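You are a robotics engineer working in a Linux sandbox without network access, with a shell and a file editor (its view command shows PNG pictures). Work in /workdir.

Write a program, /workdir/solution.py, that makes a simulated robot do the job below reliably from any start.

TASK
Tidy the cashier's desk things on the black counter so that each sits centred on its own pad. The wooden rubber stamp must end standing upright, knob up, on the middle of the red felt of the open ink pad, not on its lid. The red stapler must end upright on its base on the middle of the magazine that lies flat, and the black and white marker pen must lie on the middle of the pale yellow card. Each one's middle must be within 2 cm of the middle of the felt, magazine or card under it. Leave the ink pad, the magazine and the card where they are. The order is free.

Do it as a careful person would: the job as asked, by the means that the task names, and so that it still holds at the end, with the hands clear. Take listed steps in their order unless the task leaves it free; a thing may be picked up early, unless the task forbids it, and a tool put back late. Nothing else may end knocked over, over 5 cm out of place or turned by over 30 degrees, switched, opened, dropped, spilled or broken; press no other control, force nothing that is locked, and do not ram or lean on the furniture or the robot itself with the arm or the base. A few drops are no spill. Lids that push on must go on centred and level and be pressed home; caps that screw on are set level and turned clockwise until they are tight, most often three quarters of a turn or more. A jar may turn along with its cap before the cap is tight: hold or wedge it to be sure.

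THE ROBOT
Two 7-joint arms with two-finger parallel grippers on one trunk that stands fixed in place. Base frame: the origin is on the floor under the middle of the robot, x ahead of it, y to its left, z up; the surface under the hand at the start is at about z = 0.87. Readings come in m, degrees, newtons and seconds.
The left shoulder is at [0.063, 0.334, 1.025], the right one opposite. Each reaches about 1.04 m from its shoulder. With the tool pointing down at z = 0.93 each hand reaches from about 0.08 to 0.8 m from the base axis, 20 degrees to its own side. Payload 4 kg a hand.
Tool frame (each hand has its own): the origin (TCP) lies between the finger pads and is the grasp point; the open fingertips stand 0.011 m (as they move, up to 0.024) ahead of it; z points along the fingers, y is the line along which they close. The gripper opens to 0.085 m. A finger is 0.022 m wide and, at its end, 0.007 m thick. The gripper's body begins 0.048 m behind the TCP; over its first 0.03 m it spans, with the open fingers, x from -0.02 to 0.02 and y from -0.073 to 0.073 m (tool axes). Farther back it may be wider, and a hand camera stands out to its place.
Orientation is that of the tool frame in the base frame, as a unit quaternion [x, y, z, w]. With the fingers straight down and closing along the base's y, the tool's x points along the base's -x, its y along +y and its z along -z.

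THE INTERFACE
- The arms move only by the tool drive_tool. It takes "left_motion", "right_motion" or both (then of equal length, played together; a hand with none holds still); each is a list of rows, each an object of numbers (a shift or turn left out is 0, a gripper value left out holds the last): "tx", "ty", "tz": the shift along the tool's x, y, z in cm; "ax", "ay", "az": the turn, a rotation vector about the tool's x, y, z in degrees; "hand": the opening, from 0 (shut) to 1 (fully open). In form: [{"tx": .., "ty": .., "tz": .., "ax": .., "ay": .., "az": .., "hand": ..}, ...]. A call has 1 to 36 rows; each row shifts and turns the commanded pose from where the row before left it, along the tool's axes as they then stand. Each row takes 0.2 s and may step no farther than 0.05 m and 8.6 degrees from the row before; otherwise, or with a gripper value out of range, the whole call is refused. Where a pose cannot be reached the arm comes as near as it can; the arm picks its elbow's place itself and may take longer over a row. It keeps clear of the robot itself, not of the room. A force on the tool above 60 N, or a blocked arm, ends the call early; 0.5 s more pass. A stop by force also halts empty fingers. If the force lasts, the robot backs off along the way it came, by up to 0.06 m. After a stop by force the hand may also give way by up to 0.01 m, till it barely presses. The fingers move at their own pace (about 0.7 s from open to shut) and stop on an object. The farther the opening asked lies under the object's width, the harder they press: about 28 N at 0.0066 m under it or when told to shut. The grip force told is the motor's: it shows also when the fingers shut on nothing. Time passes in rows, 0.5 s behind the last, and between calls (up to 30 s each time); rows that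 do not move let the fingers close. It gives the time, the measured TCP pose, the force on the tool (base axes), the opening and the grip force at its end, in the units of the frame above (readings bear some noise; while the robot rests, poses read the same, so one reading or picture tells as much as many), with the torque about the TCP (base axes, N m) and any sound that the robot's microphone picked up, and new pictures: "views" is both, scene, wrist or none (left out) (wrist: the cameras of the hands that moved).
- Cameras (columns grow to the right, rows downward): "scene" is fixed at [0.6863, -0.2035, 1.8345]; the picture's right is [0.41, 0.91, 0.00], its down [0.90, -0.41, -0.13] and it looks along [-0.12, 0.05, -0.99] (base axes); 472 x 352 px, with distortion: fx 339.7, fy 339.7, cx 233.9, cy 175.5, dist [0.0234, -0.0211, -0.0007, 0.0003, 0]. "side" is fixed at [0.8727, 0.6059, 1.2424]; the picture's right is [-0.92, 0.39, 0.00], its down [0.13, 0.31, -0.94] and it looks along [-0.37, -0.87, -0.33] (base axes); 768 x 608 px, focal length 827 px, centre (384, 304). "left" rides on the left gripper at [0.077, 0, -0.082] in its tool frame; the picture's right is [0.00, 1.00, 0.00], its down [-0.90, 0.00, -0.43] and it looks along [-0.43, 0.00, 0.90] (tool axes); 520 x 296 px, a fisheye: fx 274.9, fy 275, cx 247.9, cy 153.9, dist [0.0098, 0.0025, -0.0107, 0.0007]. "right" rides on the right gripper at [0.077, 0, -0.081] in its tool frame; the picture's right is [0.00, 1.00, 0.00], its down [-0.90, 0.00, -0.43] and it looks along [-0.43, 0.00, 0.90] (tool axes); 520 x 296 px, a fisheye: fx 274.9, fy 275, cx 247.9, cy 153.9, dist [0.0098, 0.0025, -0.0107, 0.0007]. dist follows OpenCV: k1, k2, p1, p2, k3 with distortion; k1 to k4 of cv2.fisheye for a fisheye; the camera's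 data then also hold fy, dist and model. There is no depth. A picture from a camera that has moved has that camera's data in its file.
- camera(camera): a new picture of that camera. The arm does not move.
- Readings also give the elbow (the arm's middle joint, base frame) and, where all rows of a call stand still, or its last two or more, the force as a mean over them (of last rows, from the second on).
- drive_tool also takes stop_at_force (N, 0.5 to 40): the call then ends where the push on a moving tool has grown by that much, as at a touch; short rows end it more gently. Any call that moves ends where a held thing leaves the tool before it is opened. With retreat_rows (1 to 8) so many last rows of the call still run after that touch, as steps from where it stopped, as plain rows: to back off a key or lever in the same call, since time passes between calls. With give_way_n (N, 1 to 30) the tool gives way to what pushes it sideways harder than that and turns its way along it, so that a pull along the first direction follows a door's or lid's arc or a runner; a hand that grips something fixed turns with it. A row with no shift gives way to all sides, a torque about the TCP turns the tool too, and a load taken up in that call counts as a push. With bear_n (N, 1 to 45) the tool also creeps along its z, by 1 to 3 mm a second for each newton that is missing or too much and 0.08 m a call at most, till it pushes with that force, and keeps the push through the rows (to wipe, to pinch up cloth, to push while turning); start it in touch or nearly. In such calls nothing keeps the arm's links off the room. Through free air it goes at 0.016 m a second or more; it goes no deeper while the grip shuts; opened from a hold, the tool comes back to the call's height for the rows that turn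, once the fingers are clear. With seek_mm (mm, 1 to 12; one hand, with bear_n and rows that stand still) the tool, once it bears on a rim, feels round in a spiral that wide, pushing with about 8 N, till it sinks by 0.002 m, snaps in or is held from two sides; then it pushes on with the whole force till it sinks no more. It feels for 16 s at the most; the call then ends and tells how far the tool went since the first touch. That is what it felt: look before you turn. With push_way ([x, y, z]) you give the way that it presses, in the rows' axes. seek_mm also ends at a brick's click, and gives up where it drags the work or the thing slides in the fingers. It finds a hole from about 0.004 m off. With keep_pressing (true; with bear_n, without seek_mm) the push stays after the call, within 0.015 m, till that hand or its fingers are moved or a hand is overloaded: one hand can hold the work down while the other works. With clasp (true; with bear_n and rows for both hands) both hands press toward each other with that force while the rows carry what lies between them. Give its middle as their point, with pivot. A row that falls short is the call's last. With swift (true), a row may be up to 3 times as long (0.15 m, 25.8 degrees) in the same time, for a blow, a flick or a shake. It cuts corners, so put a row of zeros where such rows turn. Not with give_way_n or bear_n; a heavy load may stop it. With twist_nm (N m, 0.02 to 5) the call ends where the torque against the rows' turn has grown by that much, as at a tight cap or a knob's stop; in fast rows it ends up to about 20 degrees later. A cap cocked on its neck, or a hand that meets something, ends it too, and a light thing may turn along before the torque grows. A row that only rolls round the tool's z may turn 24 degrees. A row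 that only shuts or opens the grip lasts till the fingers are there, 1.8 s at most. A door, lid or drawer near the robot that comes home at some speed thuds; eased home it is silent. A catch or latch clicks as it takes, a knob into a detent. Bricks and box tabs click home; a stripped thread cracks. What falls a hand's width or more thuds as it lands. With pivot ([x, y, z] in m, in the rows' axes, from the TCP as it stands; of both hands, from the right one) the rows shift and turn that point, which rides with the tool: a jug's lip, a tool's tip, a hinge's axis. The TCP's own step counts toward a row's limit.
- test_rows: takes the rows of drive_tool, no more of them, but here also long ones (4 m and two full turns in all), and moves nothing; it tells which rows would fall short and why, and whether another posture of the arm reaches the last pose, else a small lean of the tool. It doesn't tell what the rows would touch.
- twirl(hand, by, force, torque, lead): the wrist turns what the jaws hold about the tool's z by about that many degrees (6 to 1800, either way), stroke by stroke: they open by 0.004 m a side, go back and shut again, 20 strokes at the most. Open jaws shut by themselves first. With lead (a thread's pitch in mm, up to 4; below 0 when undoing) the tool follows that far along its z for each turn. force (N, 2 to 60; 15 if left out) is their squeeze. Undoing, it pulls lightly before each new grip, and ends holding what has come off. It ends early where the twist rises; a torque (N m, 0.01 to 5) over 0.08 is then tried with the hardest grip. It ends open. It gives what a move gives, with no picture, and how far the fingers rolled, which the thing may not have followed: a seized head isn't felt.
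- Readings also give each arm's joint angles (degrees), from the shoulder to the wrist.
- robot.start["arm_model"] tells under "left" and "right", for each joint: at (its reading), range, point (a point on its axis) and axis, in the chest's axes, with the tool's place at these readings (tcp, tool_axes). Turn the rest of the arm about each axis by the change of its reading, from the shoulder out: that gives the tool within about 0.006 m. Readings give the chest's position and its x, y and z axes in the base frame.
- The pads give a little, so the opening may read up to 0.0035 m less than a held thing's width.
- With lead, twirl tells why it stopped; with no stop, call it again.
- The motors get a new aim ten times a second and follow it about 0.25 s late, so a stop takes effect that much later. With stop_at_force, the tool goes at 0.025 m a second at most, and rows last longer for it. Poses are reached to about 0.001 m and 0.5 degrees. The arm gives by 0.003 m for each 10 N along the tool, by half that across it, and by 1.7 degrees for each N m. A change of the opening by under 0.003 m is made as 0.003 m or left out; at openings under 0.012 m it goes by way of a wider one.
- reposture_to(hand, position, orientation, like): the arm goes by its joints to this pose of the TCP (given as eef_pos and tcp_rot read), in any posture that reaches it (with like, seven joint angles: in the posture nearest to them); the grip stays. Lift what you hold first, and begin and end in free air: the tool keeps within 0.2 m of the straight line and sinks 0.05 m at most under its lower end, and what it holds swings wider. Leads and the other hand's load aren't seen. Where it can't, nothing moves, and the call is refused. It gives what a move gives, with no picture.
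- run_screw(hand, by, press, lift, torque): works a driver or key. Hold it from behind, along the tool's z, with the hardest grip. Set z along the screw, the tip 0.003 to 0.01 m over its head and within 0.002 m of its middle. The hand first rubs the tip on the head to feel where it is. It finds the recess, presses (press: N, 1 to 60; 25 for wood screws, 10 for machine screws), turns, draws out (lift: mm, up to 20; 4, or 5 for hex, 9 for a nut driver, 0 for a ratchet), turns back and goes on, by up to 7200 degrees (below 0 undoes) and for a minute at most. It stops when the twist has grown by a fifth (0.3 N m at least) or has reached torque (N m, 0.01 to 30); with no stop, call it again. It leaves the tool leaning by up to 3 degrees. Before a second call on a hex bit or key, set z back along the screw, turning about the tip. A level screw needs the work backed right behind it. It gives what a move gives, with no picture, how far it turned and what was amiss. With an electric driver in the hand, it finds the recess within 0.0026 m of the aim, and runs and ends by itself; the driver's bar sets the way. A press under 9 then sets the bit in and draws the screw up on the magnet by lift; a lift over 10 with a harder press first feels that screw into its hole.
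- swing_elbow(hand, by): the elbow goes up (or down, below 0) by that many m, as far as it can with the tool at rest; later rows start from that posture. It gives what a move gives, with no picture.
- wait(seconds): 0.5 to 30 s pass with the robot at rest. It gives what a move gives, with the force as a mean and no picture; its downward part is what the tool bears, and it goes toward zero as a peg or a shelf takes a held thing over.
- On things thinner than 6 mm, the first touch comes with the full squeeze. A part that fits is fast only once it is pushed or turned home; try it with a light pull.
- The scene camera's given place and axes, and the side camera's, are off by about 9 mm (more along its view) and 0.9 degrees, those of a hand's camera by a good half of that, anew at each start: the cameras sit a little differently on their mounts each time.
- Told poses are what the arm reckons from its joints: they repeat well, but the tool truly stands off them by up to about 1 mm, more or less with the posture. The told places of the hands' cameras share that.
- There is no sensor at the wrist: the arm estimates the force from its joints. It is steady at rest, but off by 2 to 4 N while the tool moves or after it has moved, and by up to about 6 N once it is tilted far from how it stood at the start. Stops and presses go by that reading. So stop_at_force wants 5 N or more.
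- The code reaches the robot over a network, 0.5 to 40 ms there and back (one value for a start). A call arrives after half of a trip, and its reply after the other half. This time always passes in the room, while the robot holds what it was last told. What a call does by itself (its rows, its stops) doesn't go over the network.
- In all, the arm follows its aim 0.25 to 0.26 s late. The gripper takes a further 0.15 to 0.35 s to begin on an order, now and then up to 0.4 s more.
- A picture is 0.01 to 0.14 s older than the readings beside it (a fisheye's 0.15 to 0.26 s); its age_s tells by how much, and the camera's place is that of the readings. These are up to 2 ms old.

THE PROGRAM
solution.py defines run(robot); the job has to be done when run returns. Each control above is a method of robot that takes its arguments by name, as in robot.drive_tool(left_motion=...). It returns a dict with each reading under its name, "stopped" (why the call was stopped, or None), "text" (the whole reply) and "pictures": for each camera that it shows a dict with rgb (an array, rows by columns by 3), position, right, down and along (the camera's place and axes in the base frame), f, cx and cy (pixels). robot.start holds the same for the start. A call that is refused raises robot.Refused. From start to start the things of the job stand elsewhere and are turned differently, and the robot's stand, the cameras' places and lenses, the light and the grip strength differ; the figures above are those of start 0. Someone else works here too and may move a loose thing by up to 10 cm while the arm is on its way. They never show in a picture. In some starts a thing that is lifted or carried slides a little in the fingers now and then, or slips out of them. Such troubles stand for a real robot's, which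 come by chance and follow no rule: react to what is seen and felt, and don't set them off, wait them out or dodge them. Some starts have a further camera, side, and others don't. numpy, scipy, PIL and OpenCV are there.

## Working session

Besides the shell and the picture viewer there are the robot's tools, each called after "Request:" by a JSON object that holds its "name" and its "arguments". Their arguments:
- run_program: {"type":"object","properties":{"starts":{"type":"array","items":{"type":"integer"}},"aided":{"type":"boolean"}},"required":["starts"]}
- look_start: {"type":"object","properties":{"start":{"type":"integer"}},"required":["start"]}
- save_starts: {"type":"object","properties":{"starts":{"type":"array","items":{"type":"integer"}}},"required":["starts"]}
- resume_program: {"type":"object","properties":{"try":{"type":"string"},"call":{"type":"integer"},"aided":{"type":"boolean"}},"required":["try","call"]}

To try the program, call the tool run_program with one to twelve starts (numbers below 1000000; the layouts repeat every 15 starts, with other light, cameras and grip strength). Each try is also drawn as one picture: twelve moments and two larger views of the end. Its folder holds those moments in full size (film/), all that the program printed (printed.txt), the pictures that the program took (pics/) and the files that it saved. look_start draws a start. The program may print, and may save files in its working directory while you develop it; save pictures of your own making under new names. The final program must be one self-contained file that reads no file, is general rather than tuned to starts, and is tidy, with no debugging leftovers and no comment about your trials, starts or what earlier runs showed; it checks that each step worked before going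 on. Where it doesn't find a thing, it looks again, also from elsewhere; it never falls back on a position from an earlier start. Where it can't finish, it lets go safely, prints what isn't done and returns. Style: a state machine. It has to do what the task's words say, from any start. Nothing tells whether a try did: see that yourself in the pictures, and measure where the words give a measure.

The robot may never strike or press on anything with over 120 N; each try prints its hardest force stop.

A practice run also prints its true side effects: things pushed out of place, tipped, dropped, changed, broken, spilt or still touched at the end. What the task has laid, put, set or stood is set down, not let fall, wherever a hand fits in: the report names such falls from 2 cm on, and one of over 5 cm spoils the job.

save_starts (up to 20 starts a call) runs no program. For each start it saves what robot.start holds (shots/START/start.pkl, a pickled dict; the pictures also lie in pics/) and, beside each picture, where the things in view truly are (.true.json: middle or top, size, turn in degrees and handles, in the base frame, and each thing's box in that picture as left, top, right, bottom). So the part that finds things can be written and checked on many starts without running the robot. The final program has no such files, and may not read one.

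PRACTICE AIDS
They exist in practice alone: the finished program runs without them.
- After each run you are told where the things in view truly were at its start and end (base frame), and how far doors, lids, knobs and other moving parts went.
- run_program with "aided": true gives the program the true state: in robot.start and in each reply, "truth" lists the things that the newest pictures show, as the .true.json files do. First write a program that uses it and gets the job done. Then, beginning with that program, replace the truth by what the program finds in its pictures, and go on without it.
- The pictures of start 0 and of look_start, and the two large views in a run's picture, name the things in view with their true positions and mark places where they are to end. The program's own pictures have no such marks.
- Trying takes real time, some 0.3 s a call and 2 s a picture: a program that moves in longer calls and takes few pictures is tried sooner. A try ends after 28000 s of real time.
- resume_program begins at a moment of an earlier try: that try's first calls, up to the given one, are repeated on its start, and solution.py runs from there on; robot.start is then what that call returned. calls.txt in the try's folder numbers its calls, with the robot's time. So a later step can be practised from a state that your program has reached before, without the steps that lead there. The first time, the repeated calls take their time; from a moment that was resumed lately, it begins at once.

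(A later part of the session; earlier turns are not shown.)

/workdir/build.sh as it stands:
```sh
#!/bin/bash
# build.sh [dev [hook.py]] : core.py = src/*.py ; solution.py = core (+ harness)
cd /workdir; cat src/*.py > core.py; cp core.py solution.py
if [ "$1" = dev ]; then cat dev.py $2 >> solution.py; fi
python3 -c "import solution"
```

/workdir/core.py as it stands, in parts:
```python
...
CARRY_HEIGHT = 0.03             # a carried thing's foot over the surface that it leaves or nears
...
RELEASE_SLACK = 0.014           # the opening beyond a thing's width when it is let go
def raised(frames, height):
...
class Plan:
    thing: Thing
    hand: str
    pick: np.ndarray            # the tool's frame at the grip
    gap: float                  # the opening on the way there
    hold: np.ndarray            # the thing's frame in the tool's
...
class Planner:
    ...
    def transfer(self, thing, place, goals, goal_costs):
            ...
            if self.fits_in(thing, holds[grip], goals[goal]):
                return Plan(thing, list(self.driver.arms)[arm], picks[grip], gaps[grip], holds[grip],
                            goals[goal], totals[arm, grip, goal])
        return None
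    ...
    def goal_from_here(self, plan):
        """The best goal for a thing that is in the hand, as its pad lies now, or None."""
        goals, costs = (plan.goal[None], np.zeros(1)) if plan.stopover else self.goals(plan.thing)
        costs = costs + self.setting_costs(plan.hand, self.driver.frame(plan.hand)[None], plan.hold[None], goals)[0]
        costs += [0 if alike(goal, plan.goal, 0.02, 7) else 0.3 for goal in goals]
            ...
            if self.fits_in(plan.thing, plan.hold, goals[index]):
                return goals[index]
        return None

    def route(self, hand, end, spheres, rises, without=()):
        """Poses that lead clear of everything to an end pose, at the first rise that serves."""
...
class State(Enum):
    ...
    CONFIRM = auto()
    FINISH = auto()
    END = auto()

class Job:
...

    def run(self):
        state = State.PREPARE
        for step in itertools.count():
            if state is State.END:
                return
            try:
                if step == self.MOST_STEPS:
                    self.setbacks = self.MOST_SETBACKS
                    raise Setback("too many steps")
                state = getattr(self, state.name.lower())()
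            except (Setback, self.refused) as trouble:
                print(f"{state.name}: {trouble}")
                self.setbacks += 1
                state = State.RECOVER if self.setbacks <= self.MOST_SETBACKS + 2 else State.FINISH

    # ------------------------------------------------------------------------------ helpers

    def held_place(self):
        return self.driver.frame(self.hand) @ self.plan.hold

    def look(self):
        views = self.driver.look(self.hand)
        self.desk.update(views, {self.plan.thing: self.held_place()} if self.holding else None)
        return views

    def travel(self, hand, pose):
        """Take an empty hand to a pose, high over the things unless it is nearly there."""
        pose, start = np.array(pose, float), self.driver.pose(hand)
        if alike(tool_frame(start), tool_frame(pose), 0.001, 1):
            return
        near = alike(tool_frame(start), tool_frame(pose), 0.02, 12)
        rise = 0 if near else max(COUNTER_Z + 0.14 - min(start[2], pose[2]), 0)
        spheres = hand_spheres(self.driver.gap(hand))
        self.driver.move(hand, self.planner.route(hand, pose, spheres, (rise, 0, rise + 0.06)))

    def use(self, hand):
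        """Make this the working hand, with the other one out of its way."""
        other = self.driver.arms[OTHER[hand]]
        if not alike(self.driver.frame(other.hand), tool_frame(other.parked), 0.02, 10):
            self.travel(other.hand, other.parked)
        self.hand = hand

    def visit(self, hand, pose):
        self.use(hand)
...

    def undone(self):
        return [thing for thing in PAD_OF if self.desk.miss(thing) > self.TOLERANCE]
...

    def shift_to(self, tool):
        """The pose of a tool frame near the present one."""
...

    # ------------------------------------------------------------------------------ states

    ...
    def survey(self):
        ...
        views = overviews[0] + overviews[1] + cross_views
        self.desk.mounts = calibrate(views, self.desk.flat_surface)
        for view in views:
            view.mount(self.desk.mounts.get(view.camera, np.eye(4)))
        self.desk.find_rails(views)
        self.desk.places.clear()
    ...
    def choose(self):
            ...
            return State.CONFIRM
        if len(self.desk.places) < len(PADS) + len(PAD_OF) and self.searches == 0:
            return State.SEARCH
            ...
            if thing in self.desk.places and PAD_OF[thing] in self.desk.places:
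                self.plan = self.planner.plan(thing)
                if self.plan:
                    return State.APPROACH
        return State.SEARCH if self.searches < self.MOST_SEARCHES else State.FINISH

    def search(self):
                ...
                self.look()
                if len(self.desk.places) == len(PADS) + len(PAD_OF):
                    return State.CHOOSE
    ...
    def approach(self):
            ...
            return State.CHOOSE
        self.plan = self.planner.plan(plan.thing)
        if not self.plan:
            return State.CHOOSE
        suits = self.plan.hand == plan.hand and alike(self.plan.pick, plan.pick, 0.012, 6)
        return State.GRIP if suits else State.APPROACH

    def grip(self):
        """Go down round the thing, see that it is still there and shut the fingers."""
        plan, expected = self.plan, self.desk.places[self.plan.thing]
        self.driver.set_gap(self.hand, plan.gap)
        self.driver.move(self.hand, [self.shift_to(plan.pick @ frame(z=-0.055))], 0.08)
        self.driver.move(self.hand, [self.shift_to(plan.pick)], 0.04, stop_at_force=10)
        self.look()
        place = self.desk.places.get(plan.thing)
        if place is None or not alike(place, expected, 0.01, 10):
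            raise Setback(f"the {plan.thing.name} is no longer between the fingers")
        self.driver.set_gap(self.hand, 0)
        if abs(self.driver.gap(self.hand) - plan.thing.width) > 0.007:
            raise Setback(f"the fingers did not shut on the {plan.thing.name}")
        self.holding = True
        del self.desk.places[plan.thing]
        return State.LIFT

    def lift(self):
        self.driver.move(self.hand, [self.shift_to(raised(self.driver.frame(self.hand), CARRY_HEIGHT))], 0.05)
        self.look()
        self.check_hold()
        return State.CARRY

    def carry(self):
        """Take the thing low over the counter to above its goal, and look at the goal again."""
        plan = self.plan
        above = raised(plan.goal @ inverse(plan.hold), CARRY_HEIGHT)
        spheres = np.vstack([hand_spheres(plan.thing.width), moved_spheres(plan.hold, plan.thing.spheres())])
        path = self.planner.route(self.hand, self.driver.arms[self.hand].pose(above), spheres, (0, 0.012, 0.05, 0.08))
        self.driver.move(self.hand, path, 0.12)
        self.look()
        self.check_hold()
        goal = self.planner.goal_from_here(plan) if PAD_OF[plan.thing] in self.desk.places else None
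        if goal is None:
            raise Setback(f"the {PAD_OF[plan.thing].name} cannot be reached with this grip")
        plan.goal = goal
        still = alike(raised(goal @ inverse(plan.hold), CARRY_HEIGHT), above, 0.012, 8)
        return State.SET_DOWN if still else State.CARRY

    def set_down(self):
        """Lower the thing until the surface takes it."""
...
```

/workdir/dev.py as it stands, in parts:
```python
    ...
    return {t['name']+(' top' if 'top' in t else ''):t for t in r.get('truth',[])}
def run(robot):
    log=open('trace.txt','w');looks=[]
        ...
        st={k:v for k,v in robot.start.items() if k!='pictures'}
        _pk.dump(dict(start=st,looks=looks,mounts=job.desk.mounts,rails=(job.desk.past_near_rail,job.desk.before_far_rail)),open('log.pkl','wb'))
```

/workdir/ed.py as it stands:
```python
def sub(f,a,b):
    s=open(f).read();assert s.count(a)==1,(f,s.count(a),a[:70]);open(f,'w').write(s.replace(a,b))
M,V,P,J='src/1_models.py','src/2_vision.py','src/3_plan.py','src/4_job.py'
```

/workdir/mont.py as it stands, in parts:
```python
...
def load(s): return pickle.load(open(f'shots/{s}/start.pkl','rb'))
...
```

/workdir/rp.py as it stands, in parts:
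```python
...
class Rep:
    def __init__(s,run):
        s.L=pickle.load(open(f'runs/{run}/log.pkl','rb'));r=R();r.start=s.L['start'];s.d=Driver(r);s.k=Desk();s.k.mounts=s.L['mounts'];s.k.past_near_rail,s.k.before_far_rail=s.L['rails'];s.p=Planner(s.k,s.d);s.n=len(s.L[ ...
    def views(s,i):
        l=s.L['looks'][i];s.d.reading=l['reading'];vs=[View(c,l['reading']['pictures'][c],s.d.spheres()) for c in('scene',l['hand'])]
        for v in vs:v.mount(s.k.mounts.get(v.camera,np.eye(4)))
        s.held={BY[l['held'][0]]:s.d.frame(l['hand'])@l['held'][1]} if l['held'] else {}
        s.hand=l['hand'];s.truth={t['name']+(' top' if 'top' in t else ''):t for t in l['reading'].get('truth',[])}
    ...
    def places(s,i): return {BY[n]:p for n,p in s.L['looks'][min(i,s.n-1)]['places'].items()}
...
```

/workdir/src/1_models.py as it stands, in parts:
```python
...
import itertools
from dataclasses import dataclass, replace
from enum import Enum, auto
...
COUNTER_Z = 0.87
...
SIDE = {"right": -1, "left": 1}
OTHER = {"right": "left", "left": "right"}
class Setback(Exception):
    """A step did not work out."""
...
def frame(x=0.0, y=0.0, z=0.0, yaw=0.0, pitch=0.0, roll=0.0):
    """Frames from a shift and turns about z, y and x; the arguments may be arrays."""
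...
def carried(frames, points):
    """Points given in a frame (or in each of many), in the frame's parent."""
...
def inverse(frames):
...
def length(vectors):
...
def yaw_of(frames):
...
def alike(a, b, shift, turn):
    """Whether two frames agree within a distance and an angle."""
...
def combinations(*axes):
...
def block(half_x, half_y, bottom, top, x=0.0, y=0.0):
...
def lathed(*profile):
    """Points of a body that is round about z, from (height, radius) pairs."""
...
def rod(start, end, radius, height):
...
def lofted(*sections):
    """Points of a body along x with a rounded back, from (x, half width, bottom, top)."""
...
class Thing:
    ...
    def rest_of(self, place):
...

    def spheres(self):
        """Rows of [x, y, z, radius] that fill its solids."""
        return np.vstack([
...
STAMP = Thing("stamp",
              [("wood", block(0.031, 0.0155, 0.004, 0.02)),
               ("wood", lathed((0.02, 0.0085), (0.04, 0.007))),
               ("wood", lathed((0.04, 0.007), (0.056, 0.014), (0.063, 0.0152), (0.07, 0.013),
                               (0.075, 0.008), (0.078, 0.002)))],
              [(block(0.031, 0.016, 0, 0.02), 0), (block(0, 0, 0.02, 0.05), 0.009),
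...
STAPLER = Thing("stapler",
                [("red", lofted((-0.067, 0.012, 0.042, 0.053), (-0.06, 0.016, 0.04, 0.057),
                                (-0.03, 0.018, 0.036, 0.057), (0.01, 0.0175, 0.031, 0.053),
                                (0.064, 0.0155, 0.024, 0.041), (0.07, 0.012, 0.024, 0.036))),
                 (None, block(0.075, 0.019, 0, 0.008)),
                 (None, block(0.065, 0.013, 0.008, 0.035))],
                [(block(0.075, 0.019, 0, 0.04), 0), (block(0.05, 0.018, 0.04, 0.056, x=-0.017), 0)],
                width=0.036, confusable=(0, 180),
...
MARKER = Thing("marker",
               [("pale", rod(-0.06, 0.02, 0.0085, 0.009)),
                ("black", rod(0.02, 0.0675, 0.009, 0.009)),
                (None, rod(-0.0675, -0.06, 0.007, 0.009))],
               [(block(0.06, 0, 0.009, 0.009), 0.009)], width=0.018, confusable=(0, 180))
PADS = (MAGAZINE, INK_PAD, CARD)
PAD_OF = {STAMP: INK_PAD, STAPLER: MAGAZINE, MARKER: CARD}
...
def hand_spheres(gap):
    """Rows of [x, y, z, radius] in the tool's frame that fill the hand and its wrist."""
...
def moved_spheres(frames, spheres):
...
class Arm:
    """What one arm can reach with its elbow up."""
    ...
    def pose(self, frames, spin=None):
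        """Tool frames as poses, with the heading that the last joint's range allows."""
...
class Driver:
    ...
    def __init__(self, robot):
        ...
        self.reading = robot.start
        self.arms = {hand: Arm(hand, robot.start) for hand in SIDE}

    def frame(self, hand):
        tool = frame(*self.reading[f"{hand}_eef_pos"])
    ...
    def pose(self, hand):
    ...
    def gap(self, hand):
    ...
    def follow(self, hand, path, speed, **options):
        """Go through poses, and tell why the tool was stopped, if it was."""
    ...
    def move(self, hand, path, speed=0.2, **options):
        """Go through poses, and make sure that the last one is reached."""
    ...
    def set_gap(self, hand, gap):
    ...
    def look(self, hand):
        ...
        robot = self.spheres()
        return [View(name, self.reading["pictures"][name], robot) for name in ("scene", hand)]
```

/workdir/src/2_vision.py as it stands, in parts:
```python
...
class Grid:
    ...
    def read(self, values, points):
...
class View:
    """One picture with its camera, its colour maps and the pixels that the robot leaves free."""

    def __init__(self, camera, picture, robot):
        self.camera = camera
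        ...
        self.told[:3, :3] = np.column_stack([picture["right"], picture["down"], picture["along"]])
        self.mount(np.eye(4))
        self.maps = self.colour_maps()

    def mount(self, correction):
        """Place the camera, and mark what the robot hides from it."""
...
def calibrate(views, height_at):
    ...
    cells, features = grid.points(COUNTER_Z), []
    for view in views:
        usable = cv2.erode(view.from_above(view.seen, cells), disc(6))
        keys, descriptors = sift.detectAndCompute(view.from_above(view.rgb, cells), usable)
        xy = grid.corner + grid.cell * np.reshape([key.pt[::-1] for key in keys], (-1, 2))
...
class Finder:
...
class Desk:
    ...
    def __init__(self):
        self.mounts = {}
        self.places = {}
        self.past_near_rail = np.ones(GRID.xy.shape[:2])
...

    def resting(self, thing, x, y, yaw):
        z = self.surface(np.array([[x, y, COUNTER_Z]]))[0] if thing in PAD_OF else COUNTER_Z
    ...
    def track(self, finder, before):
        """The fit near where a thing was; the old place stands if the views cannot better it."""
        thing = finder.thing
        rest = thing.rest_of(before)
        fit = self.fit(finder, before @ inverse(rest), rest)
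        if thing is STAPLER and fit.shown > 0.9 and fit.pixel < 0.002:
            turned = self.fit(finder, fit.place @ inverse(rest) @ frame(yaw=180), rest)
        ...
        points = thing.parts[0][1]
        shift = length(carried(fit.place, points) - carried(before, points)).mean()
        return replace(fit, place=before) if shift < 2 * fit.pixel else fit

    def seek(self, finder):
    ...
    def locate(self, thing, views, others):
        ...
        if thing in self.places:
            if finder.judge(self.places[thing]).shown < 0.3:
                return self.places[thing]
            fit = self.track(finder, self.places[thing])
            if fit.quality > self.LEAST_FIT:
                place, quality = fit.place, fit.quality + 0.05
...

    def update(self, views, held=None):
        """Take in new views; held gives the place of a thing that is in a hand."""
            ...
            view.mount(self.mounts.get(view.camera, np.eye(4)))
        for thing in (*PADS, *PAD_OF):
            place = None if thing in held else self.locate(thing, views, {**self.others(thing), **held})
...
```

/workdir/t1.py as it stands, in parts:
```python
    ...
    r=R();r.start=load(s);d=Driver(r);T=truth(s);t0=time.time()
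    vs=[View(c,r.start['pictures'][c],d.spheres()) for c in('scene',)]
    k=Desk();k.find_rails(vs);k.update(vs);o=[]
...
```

```bash
cd /workdir && grep -B3 -A4 "push\|force" runs/007_start0/trace.txt | cut -c1-330 | head -12; grep -B9 -A5 "no longer" runs/008_start3/trace.txt | cut -c1-200; grep -A3 SET_DOWN runs/008_start[24]/trace.txt | cut -c26-200 | grep " [lr] "
```

```text
   look14 stamp e-1,-1,2 q73 s72 | marke e2,1,-11 q67 s100 | card e1,1,0 q99 s100 | magaz e0,-4,0 q88 s64 | ink p e0,3,-0 q95 s48
== SET_DOWN t=130.2
   l 3 -> 0.7286 0.0817 0.9321 -75 -24 -0 gap 0.0352 F 0.3 -0.4 -1.9 J 1 57 -30 46 5 68 58 | [0.731, 0.073, 0.905] y105.0 t1 foot 0.887 
   l 12 -> 0.7294 0.0805 0.9246 -75 -24 -0 gap 0.0352 F 0.7 -0.3 -0.6 J 2 57 -30 47 5 67 58 | [0.731, 0.071, 0.893] y105.0 t0 foot 0.877 stopped in row 9 (left hand): the force on the tool changed by as much as was asked; the commanded pose now lies on the row's line, as far along as th
== RELEASE t=134.8
   l 4 -> 0.7284 0.0809 0.9244 -75 -24 0 gap 0.0504 F 1.3 -0.6 0.4 J 1 57 -30 47 5 67 58 | [0.731, 0.072, 0.893] y105.0 t0 foot 0.877 
   l 7 -> 0.7202 0.1121 0.9979 -75 -24 0 gap 0.0504 F -0.1 -1.3 0.0 J -1 52 -30 43 4 76 58 | [0.731, 0.072, 0.893] y105.0 t0 foot 0.877 
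   look15 stamp e-0,3,10 q73 s72 | stapl e-0,1,0 q96 s100 | marke e3,1,-10 q70 s100 | card e1,2,0 q98 s100 | magaz e-1,-1,0 q85 s71 | ink p e0,3,-0 q95 s47
== APPROACH t=102.9
   r 2 -> 0.4414 -0.4714 0.9784 -90 -24 0 gap 0.0441 F 1.1 2.4 1.4 J 11 16 17 107 23 58 -97 | [0.442, -0.51, 0.886] y90.0 t0 foot 0.87 
   look12 stamp e3,3,-0 q83 s74 | stapl e-1,1,0 q99 s100 | marke e-1,1,-1 q74 s100 | card e-0,0,0 q97 s100 | magaz e0,0,-1 q97 s100 | ink p e-2,1,0 q96 s46
   plan stapler right pick 0.441 -0.504 0.905 -89.911 -24.000 -0.000 gap 0.062 set 0.725 0.079 0.912 14.466 -24.000 -0.000 cost 1.28 stop False cpu 0.9
== GRIP t=107.2
   r 4 -> 0.4410 -0.4712 0.9777 -90 -24 -0 gap 0.0619 F 0.2 2.0 0.6 J 11 16 17 107 23 58 -97 | [0.442, -0.51, 0.886] y90.0 t0 foot 0.87 
   r 3 -> 0.4410 -0.4817 0.9551 -90 -24 0 gap 0.0619 F 0.9 0.1 0.5 J 10 18 18 109 23 53 -96 | [0.494, -0.493, 0.886] y72.0 t0 foot 0.87 
   r 9 -> 0.4414 -0.5043 0.9050 -90 -24 0 gap 0.0619 F 0.4 0.6 2.1 J 7 23 19 113 24 43 -98 | [0.513, -0.489, 0.886] y69.0 t0 foot 0.87 
   look13 stamp e-2,-1,7 q72 s72 | stapl e1,0,1 q97 s69 | marke e-1,1,-2 q73 s100 | card e-0,0,0 q97 s100 | magaz e-1,-0,-0 q97 s100 | ink p e-0,1,0 q96 s46
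   !! Setback('the stapler is no longer between the fingers')
== RECOVER t=114.9
   r 4 -> 0.4418 -0.5038 0.9053 -90 -24 0 gap 0.0720 F -0.5 0.9 2.8 J 7 23 19 113 24 43 -98 | [0.515, -0.491, 0.887] y71.0 t2 foot 0.87 
   r 7 -> 0.4422 -0.4715 0.9791 -90 -24 0 gap 0.0720 F 0.6 0.7 -1.0 J 12 16 18 107 23 58 -97 | [0.515, -0.491, 0.886] y71.0 t0 foot 0.87 
   look14 stamp e2,5,4 q84 s73 | stapl e0,-0,-0 q97 s90 | marke e-1,1,-1 q74 s100 | card e0,0,0 q97 s100 | magaz e0,-0,0 q97 s100 | ink p e-1,1,-1 q97 s46
== CHOOSE t=121.8
-   r 3 -> 0.7177 -0.3701 0.9634 15 -20 -0 gap 0.0308 F 0.4 1.6 0.7 J -17 40 -19 70 7 52 16 | [0.717, -0.37, 0.943] y91.0 t0 foot 0.904 
-   r 12 -> 0.7177 -0.3708 0.9433 15 -20 0 gap 0.0308 F 0.8 2.4 4.3 J -17 41 -19 71 7 50 16 | [0.717, -0.371, 0.923] y91.0 t0 foot 0.884 
-   r 3 -> 0.7349 0.0815 0.9324 16 -24 -0 gap 0.0347 F 0.1 2.7 -2.0 J 34 58 -1 38 9 62 -21 | [0.73, 0.08, 0.913] y16.0 t1 foot 0.896 
-   r 12 -> 0.7349 0.0818 0.9131 15 -24 0 gap 0.0347 F 0.3 1.7 0.2 J 34 59 -0 40 9 58 -22 | [0.73, 0.08, 0.894] y15.0 t1 foot 0.877 
-   r 3 -> 0.4735 -0.1565 0.9163 155 0 0 gap 0.0164 F 0.6 1.3 1.6 J -4 33 -40 96 24 60 110 | [0.473, -0.155, 0.899] y155.0 t1 foot 0.89 
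-   r 12 -> 0.4747 -0.1559 0.8963 155 -0 -0 gap 0.0164 F -1.4 0.6 2.2 J -3 34 -40 98 25 57 110 | [0.474, -0.155, 0.879] y155.0 t0 foot 0.87 
-   r 3 -> 0.7175 -0.3199 0.9623 29 -30 0 gap 0.0304 F -1.2 1.2 -1.8 J -26 40 -33 80 8 40 28 | [0.718, -0.32, 0.942] y89.0 t0 foot 0.902 
-   r 12 -> 0.7164 -0.3202 0.9438 29 -30 0 gap 0.0304 F -0.1 0.2 0.6 J -26 41 -33 82 8 36 28 | [0.717, -0.32, 0.923] y89.0 t0 foot 0.884 
-   r 3 -> 0.7128 0.1202 0.9319 30 -24 -0 gap 0.0347 F -0.7 0.9 -3.1 J 27 61 -32 38 35 63 -18 | [0.73, 0.13, 0.914] y-150.0 t0 foot 0.897 
-   r 12 -> 0.7125 0.1199 0.9115 30 -24 0 gap 0.0347 F -1.2 2.0 -2.5 J 26 61 -32 41 35 60 -19 | [0.729, 0.13, 0.893] y-150.0 t0 foot 0.877 
-   r 3 -> 0.3645 -0.0452 0.9167 87 -0 0 gap 0.0163 F -1.7 1.9 -0.5 J 7 34 -54 102 31 60 15 | [0.366, -0.046, 0.899] y87.0 t0 foot 0.889 
-   r 12 -> 0.3648 -0.0450 0.8972 88 -0 -0 gap 0.0163 F 0.0 1.9 0.7 J 8 35 -52 104 33 58 13 | [0.366, -0.046, 0.879] y88.0 t0 foot 0.87 
```

```bash
cd /workdir && cat > e.py <<'EOF'
from ed import *
sub(M,'''              [("wood", block(0.031, 0.0155, 0.004, 0.02)),
               ("wood", lathed((0.02, 0.0085), (0.04, 0.007))),
               ("wood", lathed((0.04, 0.007), (0.056, 0.014), (0.063, 0.0152), (0.07, 0.013),
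                               (0.075, 0.008), (0.078, 0.002)))],''','''              [("wood", block(0.03, 0.015, 0.003, 0.018)),
               ("wood", lathed((0.018, 0.0085), (0.038, 0.008))),
               ("wood", lathed((0.038, 0.008), (0.058, 0.0157), (0.067, 0.0145), (0.074, 0.008),
                               (0.078, 0.002)))],''')
sub(M,'''lofted((-0.067, 0.012, 0.042, 0.053), (-0.06, 0.016, 0.04, 0.057),
                                (-0.03, 0.018, 0.036, 0.057), (0.01, 0.0175, 0.031, 0.053),
                                (0.064, 0.0155, 0.024, 0.041), (0.07, 0.012, 0.024, 0.036))),''','''lofted((-0.068, 0.01, 0.047, 0.055), (-0.062, 0.0165, 0.047, 0.059),
                                (-0.015, 0.018, 0.041, 0.059), (0.066, 0.0165, 0.032, 0.044),
                                (0.07, 0.014, 0.032, 0.042))),''')
sub(M,'(block(0.05, 0.018, 0.04, 0.056, x=-0.017), 0)','(block(0.05, 0.018, 0.04, 0.058, x=-0.017), 0)')
sub(M,'''rod(-0.06, 0.02, 0.0085, 0.009)),
                ("black", rod(0.02, 0.0675, 0.009, 0.009)),
                (None, rod(-0.0675, -0.06, 0.007, 0.009))],''','''rod(-0.058, 0.022, 0.0078, 0.0115)),
                ("black", rod(0.022, 0.0675, 0.009, 0.01)),
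                (None, rod(-0.0675, 0.022, 0.0085, 0.009))],''')
sub(M,'''        self.arms = {hand: Arm(hand, robot.start) for hand in SIDE}
''','''        self.arms = {hand: Arm(hand, robot.start) for hand in SIDE}
        self.mounts = {camera: np.eye(4) for camera in ("scene", *SIDE)}
''')
sub(M,'''View(name, self.reading["pictures"][name], robot) for''','''View(name, self.reading["pictures"][name], self.mounts[name], robot) for''')
sub(V,'def __init__(self, camera, picture, robot):','def __init__(self, camera, picture, correction, robot):')
sub(V,'        self.mount(np.eye(4))\n','        self.mount(correction)\n')
sub(V,'''        self.mounts = {}
''','')
sub(V,'''        for view in views:
            view.mount(self.mounts.get(view.camera, np.eye(4)))
        for thing in (*PADS''','''        for thing in (*PADS''')
sub(V,'''        """The fit near where a thing was; the old place stands if the views cannot better it."""
        thing = finder.thing
        rest = thing.rest_of(before)
        fit = self.fit(finder, before @ inverse(rest), rest)
''','''        """The fit near where a thing was; the fit of its old place stands unless it is bettered."""
        thing = finder.thing
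        rest = thing.rest_of(before.place)
        fit = self.fit(finder, before.place @ inverse(rest), rest)
''')
sub(V,'''carried(before, points)).mean()
        return replace(fit, place=before) if shift < 2 * fit.pixel else fit
''','''carried(before.place, points)).mean()
        slack = -0.1 if shift < 2 * fit.pixel else 0.03
        return fit if fit.quality + slack > before.quality else before
''')
sub(M,'from dataclasses import dataclass, replace','from dataclasses import dataclass')
sub(V,'''            if finder.judge(self.places[thing]).shown < 0.3:
                return self.places[thing]
            fit = self.track(finder, self.places[thing])
''','''            before = finder.judge(self.places[thing])
            if before.shown < 0.3:
                return before.place
            fit = self.track(finder, before)
''')
sub(V,'''    def update(self, views, held=None):''','''    def hold(self, thing, view, tool, before):
        """A held thing's frame in the tool's: as before, unless the view shows that it has slid."""
        def placed(dx, dz, turn=0):
            return tool @ frame(dx, 0, dz, pitch=turn) @ before

        finder = Finder(thing, [view], self.others(*PAD_OF))
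        fit = finder.refine(placed, (0.004, 0.004, 4))
        if alike(fit.place, tool @ before, np.inf, 10):
            fit = finder.refine(placed, (0.004, 0.004))
        slid = fit.quality > self.LEAST_FIT and not alike(fit.place, tool @ before, 0.006, 10)
        return inverse(tool) @ fit.place if slid else before

    def update(self, views, held=None):''')
sub(P,'''    hand: str
    pick: np.ndarray ''','''    hand: str
    origin: np.ndarray          # the thing's frame before it is taken
    pick: np.ndarray ''')
sub(P,'''                return Plan(thing, list(self.driver.arms)[arm], picks[grip], gaps[grip], holds[grip],
                            goals[goal], totals[arm, grip, goal])''','''                return Plan(thing, list(self.driver.arms)[arm], place, picks[grip], gaps[grip],
                            holds[grip], goals[goal], totals[arm, grip, goal])''')
sub(P,'''        """The best goal for a thing that is in the hand, as its pad lies now, or None."""
        goals, costs = (plan.goal[None], np.zeros(1)) if plan.stopover else self.goals(plan.thing)
''','''        """The best goal for a thing that is in the hand, as its pad lies now."""
        if plan.stopover:
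            shifts = combinations(*[np.linspace(-0.06, 0.06, 5)] * 2)
            goals, costs = frame(*shifts.T) @ plan.goal, 50 * length(shifts)
            costs[~self.desk.is_level(plan.thing, goals)] = np.inf
        elif PAD_OF[plan.thing] in self.desk.places:
            goals, costs = self.goals(plan.thing)
        else:
            raise Setback(f"the {PAD_OF[plan.thing].name} is no longer where it was")
''')
sub(P,'''                return goals[index]
        return None
''','''                return goals[index]
        raise Setback(f"the {plan.thing.name} cannot be set down with this grip")
''')
sub(V,'''    def resting(self, thing, x, y, yaw):''','''    def is_level(self, thing, places):
        """Whether a thing would rest on one surface alone at each of these places."""
        return np.ptp(self.surface(carried(places, thing.spheres()[:, :3])), axis=-1) < 0.002

    def resting(self, thing, x, y, yaw):''')
s=open(J).read()
a=s.index('    def run(self):');b=s.index('    def travel(')
s=s[:a]+'''    def run(self):
        state, steps = State.PREPARE, 0
        while state is not State.END:
            steps += 1
            try:
                if steps > self.MOST_STEPS and state not in (State.ABORT, State.REPORT):
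                    state = State.ABORT
                state = getattr(self, state.name.lower())()
            except (Setback, self.refused) as trouble:
                print(f"{state.name}: {trouble}")
                self.setbacks += 1
                if state is State.ABORT:
                    state = State.REPORT
                else:
                    state = State.RECOVER if self.setbacks <= self.MOST_SETBACKS else State.ABORT

    # ------------------------------------------------------------------------------ helpers

    def undone(self):
        return [thing for thing in PAD_OF if self.desk.miss(thing) > self.TOLERANCE]

    def all_found(self):
        return len(self.desk.places) == len(PADS) + len(PAD_OF)

    def held_place(self):
        return self.driver.frame(self.hand) @ self.plan.hold

    def has_slipped(self):
        return self.driver.gap(self.hand) < 0.3 * self.plan.thing.width

    def look(self):
        """Bring up to date where things are, also the one in the hand."""
        scene_view, hand_view = self.driver.look(self.hand)
        plan, held = self.plan, {}
        if self.holding:
            if self.has_slipped():
                raise Setback(f"the {plan.thing.name} has slipped out of the fingers")
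            plan.hold = self.desk.hold(plan.thing, hand_view, self.driver.frame(self.hand), plan.hold)
            held[plan.thing] = self.held_place()
        self.desk.update([scene_view, hand_view], held)

'''+s[b:]
a=s.index('    def undone(self):',s.index('def visit'));b=s.index('    def shift_to(')
s=s[:a]+s[b:]
a=s.index('    # ------------------------------------------------------------------------------ states')
s=s[:a]+'''    def lower(self, tool):
        """Go down to a tool frame or to a touch; a touch that comes early is tried once more."""
        for last in (False, True):
            self.driver.follow(self.hand, [self.shift_to(raised(tool, -0.002))], 0.012, stop_at_force=6)
            reached = self.driver.frame(self.hand)
            if last or reached[2, 3] < tool[2, 3] + 0.005 or self.has_slipped():
                return
            self.driver.move(self.hand, [self.shift_to(raised(reached, 0.004))])

    def let_go(self):
        """Open the fingers if they are shut, and draw the hand back along them."""
        thing = self.plan.thing
        if self.holding:
            self.holding = False
            rest = thing.rest_of(self.held_place())
            level = self.held_place() @ inverse(rest)
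            self.desk.places[thing] = self.desk.resting(thing, *level[:2, 3], yaw_of(level)) @ rest
        if self.driver.is_shut(self.hand):
            self.driver.set_gap(self.hand, self.driver.gap(self.hand) + RELEASE_SLACK)
        tool = self.driver.frame(self.hand)
        way = min((COUNTER_Z + 0.14 - tool[2, 3]) / -tool[2, 2], 0.08)
        if way > 0.005:
            self.driver.follow(self.hand, [self.shift_to(tool @ frame(z=-way))], 0.08)

    def put_down(self):
        """Free the hand where it is."""
        if self.holding and not self.has_slipped():
            height = self.desk.headroom(self.held_place(), self.plan.thing.spheres())
            self.lower(raised(self.driver.frame(self.hand), -height))
        self.let_go()

'''+s[a:]
a=s.index('    def grip(self):');b=s.index('def run(robot)')
s=s[:a]+'''    def grip(self):
        """Go down round the thing, see on the way that it is still there, and shut the fingers."""
        plan = self.plan
        self.driver.set_gap(self.hand, plan.gap)
        for standoff in (0.05, 0):
            self.driver.move(self.hand, [self.shift_to(plan.pick @ frame(z=-standoff))], 0.025, stop_at_force=8)
            self.look()
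            place = self.desk.places.get(plan.thing)
            if place is None or not alike(place, plan.origin, 0.01, 10):
                raise Setback(f"the {plan.thing.name} is no longer where it was")
        self.driver.set_gap(self.hand, 0)
        if abs(self.driver.gap(self.hand) - plan.thing.width) > 0.007:
            raise Setback(f"the fingers did not shut on the {plan.thing.name}")
        self.holding = True
        del self.desk.places[plan.thing]
        return State.LIFT

    def lift(self):
        """Raise the thing a little, and see that it came along."""
        height = self.desk.headroom(self.held_place(), self.plan.thing.spheres())
        self.driver.move(self.hand, [self.shift_to(raised(self.driver.frame(self.hand), CARRY_HEIGHT - height))], 0.05)
        self.look()
        return State.CARRY

    def carry(self):
        """Take the thing low over the counter, until it is seen to hang over its goal."""
        plan = self.plan
        plan.goal = self.planner.goal_from_here(plan)
        above = raised(plan.goal @ inverse(plan.hold), CARRY_HEIGHT)
        if alike(self.driver.frame(self.hand), above, 0.012, 8):
            self.driver.move(self.hand, [self.shift_to(above)], 0.05)
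            return State.SET_DOWN
        spheres = np.vstack([hand_spheres(plan.thing.width), moved_spheres(plan.hold, plan.thing.spheres())])
        path = self.planner.route(self.hand, self.driver.arms[self.hand].pose(above), spheres, (0, 0.012, 0.05, 0.08))
        self.driver.move(self.hand, path, 0.1)
        self.look()
        return State.CARRY

    def set_down(self):
        """Lower the thing until the surface takes it."""
        self.lower(self.plan.goal @ inverse(self.plan.hold))
        if self.has_slipped():
            raise Setback(f"the {self.plan.thing.name} has slipped out of the fingers")
        return State.RELEASE

    def release(self):
        """Let go and look at the result."""
        self.let_go()
        self.look()
        self.searches = 0
        return State.CHOOSE

    def recover(self):
        """Take a held thing back to where it stood; else get the hand clear and look again."""
        plan = self.plan
        if plan is None:
            return State.PREPARE if self.setbacks < 4 else State.REPORT
        if self.holding and not self.has_slipped() and not plan.stopover:
            plan.goal, plan.stopover = plan.origin, True
            return State.LIFT
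        self.put_down()
        self.look()
        self.searches = 0
        return State.CHOOSE

    def confirm(self):
        """Measure all three things once more, with the hands high above them."""
        for hand in (self.hand, OTHER[self.hand]):
            self.visit(hand, self.OVERVIEW[hand])
            self.look()
        return State.CHOOSE if self.undone() else State.REPORT

    def abort(self):
        """Give up, with nothing in the hand and the hand clear."""
        if self.plan:
            self.put_down()
            self.visit(self.hand, self.OVERVIEW[self.hand])
            self.look()
        return State.REPORT

    def report(self):
        for thing, pad in PAD_OF.items():
            miss = self.desk.miss(thing)
            if miss < 0.02:
                print(f"done: the {thing.name} is {1000 * miss:.0f} mm from the middle of the {pad.name}")
            else:
                print(f"NOT done: the {thing.name} is not seen resting properly on the middle of the {pad.name}")
        return State.END


'''+s[b:]
open(J,'w').write(s)
sub(J,'''    FINISH = auto()
''','''    ABORT = auto()
    REPORT = auto()
''')
sub(J,'''        self.desk.mounts = calibrate(views, self.desk.flat_surface)
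        for view in views:
            view.mount(self.desk.mounts.get(view.camera, np.eye(4)))
''','''        self.driver.mounts.update(calibrate(views, self.desk.flat_surface))
        for view in views:
            view.mount(self.driver.mounts[view.camera])
''')
sub(J,'''        if len(self.desk.places) < len(PADS) + len(PAD_OF) and self.searches == 0:''','''        if not self.all_found() and self.searches == 0:''')
sub(J,'''                self.plan = self.planner.plan(thing)
                if self.plan:
                    return State.APPROACH
        return State.SEARCH if self.searches < self.MOST_SEARCHES else State.FINISH''','''                plan = self.planner.plan(thing)
                if plan:
                    self.plan = plan
                    return State.APPROACH
        return State.SEARCH if self.searches < self.MOST_SEARCHES else State.ABORT''')
sub(J,'''                if len(self.desk.places) == len(PADS) + len(PAD_OF):''','''                if self.all_found():''')
sub(J,'''        self.plan = self.planner.plan(plan.thing)
        if not self.plan:
            return State.CHOOSE
        suits = self.plan.hand == plan.hand and alike(self.plan.pick, plan.pick, 0.012, 6)
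''','''        fresh = self.planner.plan(plan.thing)
        if fresh is None:
            return State.CHOOSE
        self.plan = fresh
        suits = fresh.hand == plan.hand and alike(fresh.pick, plan.pick, 0.012, 6)
''')
sub(M,'''    def spheres(self):
        """Both arms''','''    def is_shut(self, hand):
        return self.reading[f"{hand}_grip_force"] > 3 or self.gap(hand) < 0.005

    def spheres(self):
        """Both arms''')
sub('dev.py','mounts=job.desk.mounts','mounts=d.mounts')
sub('rp.py',"s.k.mounts=s.L['mounts']","s.d.mounts.update(s.L['mounts'])")
sub('rp.py',"[c],s.d.spheres())","[c],s.d.mounts[c],s.d.spheres())")
sub('rp.py',"        for v in vs:v.mount(s.k.mounts.get(v.camera,np.eye(4)))\n","")
s=open('t1.py').read().replace(",d.spheres())",",np.eye(4),d.spheres())");open('t1.py','w').write(s)
EOF
python3 e.py; ./build.sh dev;  time python3 ev.py track '007*' '008*'; python3 -c "
import pickle
for l in pickle.load(open('runs/008_start7/log.pkl','rb'))['looks'][6:24]:print(l['reading'][l['hand']+'_grip_force'],end=' ')"
```

```text
stamp    n 131 lost 0 wrong 0 e [2.7 5.3 5.3] yaw [3. 9. 9.] q [0.8  0.83 0.85 0.9 ]
stapler  n 131 lost 0 wrong 0 e [1.1 2.7 2.7] yaw [0. 1. 1.] q [0.9  0.94 0.95 0.98]
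marker   n 131 lost 1 wrong 0 e [1.9 3.7 5. ] yaw [1. 2. 8.] q [0.86 0.87 0.96 0.99]
card     n 145 lost 0 wrong 0 e [0.4 1.6 1.6] yaw [0. 1. 1.] q [0.84 0.92 0.97 1.  ]
magazine n 145 lost 0 wrong 0 e [1.4 3.  3. ] yaw [0. 0. 0.] q [0.95 0.96 0.98 0.99]
ink pad  n 145 lost 0 wrong 0 e [1.1 3.  3. ] yaw [0. 1. 1.] q [0.89 0.94 0.97 0.99]
cpu [0.171 0.727]
008_start7 10 marker [nan nan  0.  0.  0.]
0.0 0.0 43.0 43.2 0.1 0.0 0.0 44.0 43.6 0.1 0.0 0.1 0.0 0.0 0.0 43.7 43.2 0.0 
real	0m26.804s
user	0m45.792s
sys	0m0.281s
```

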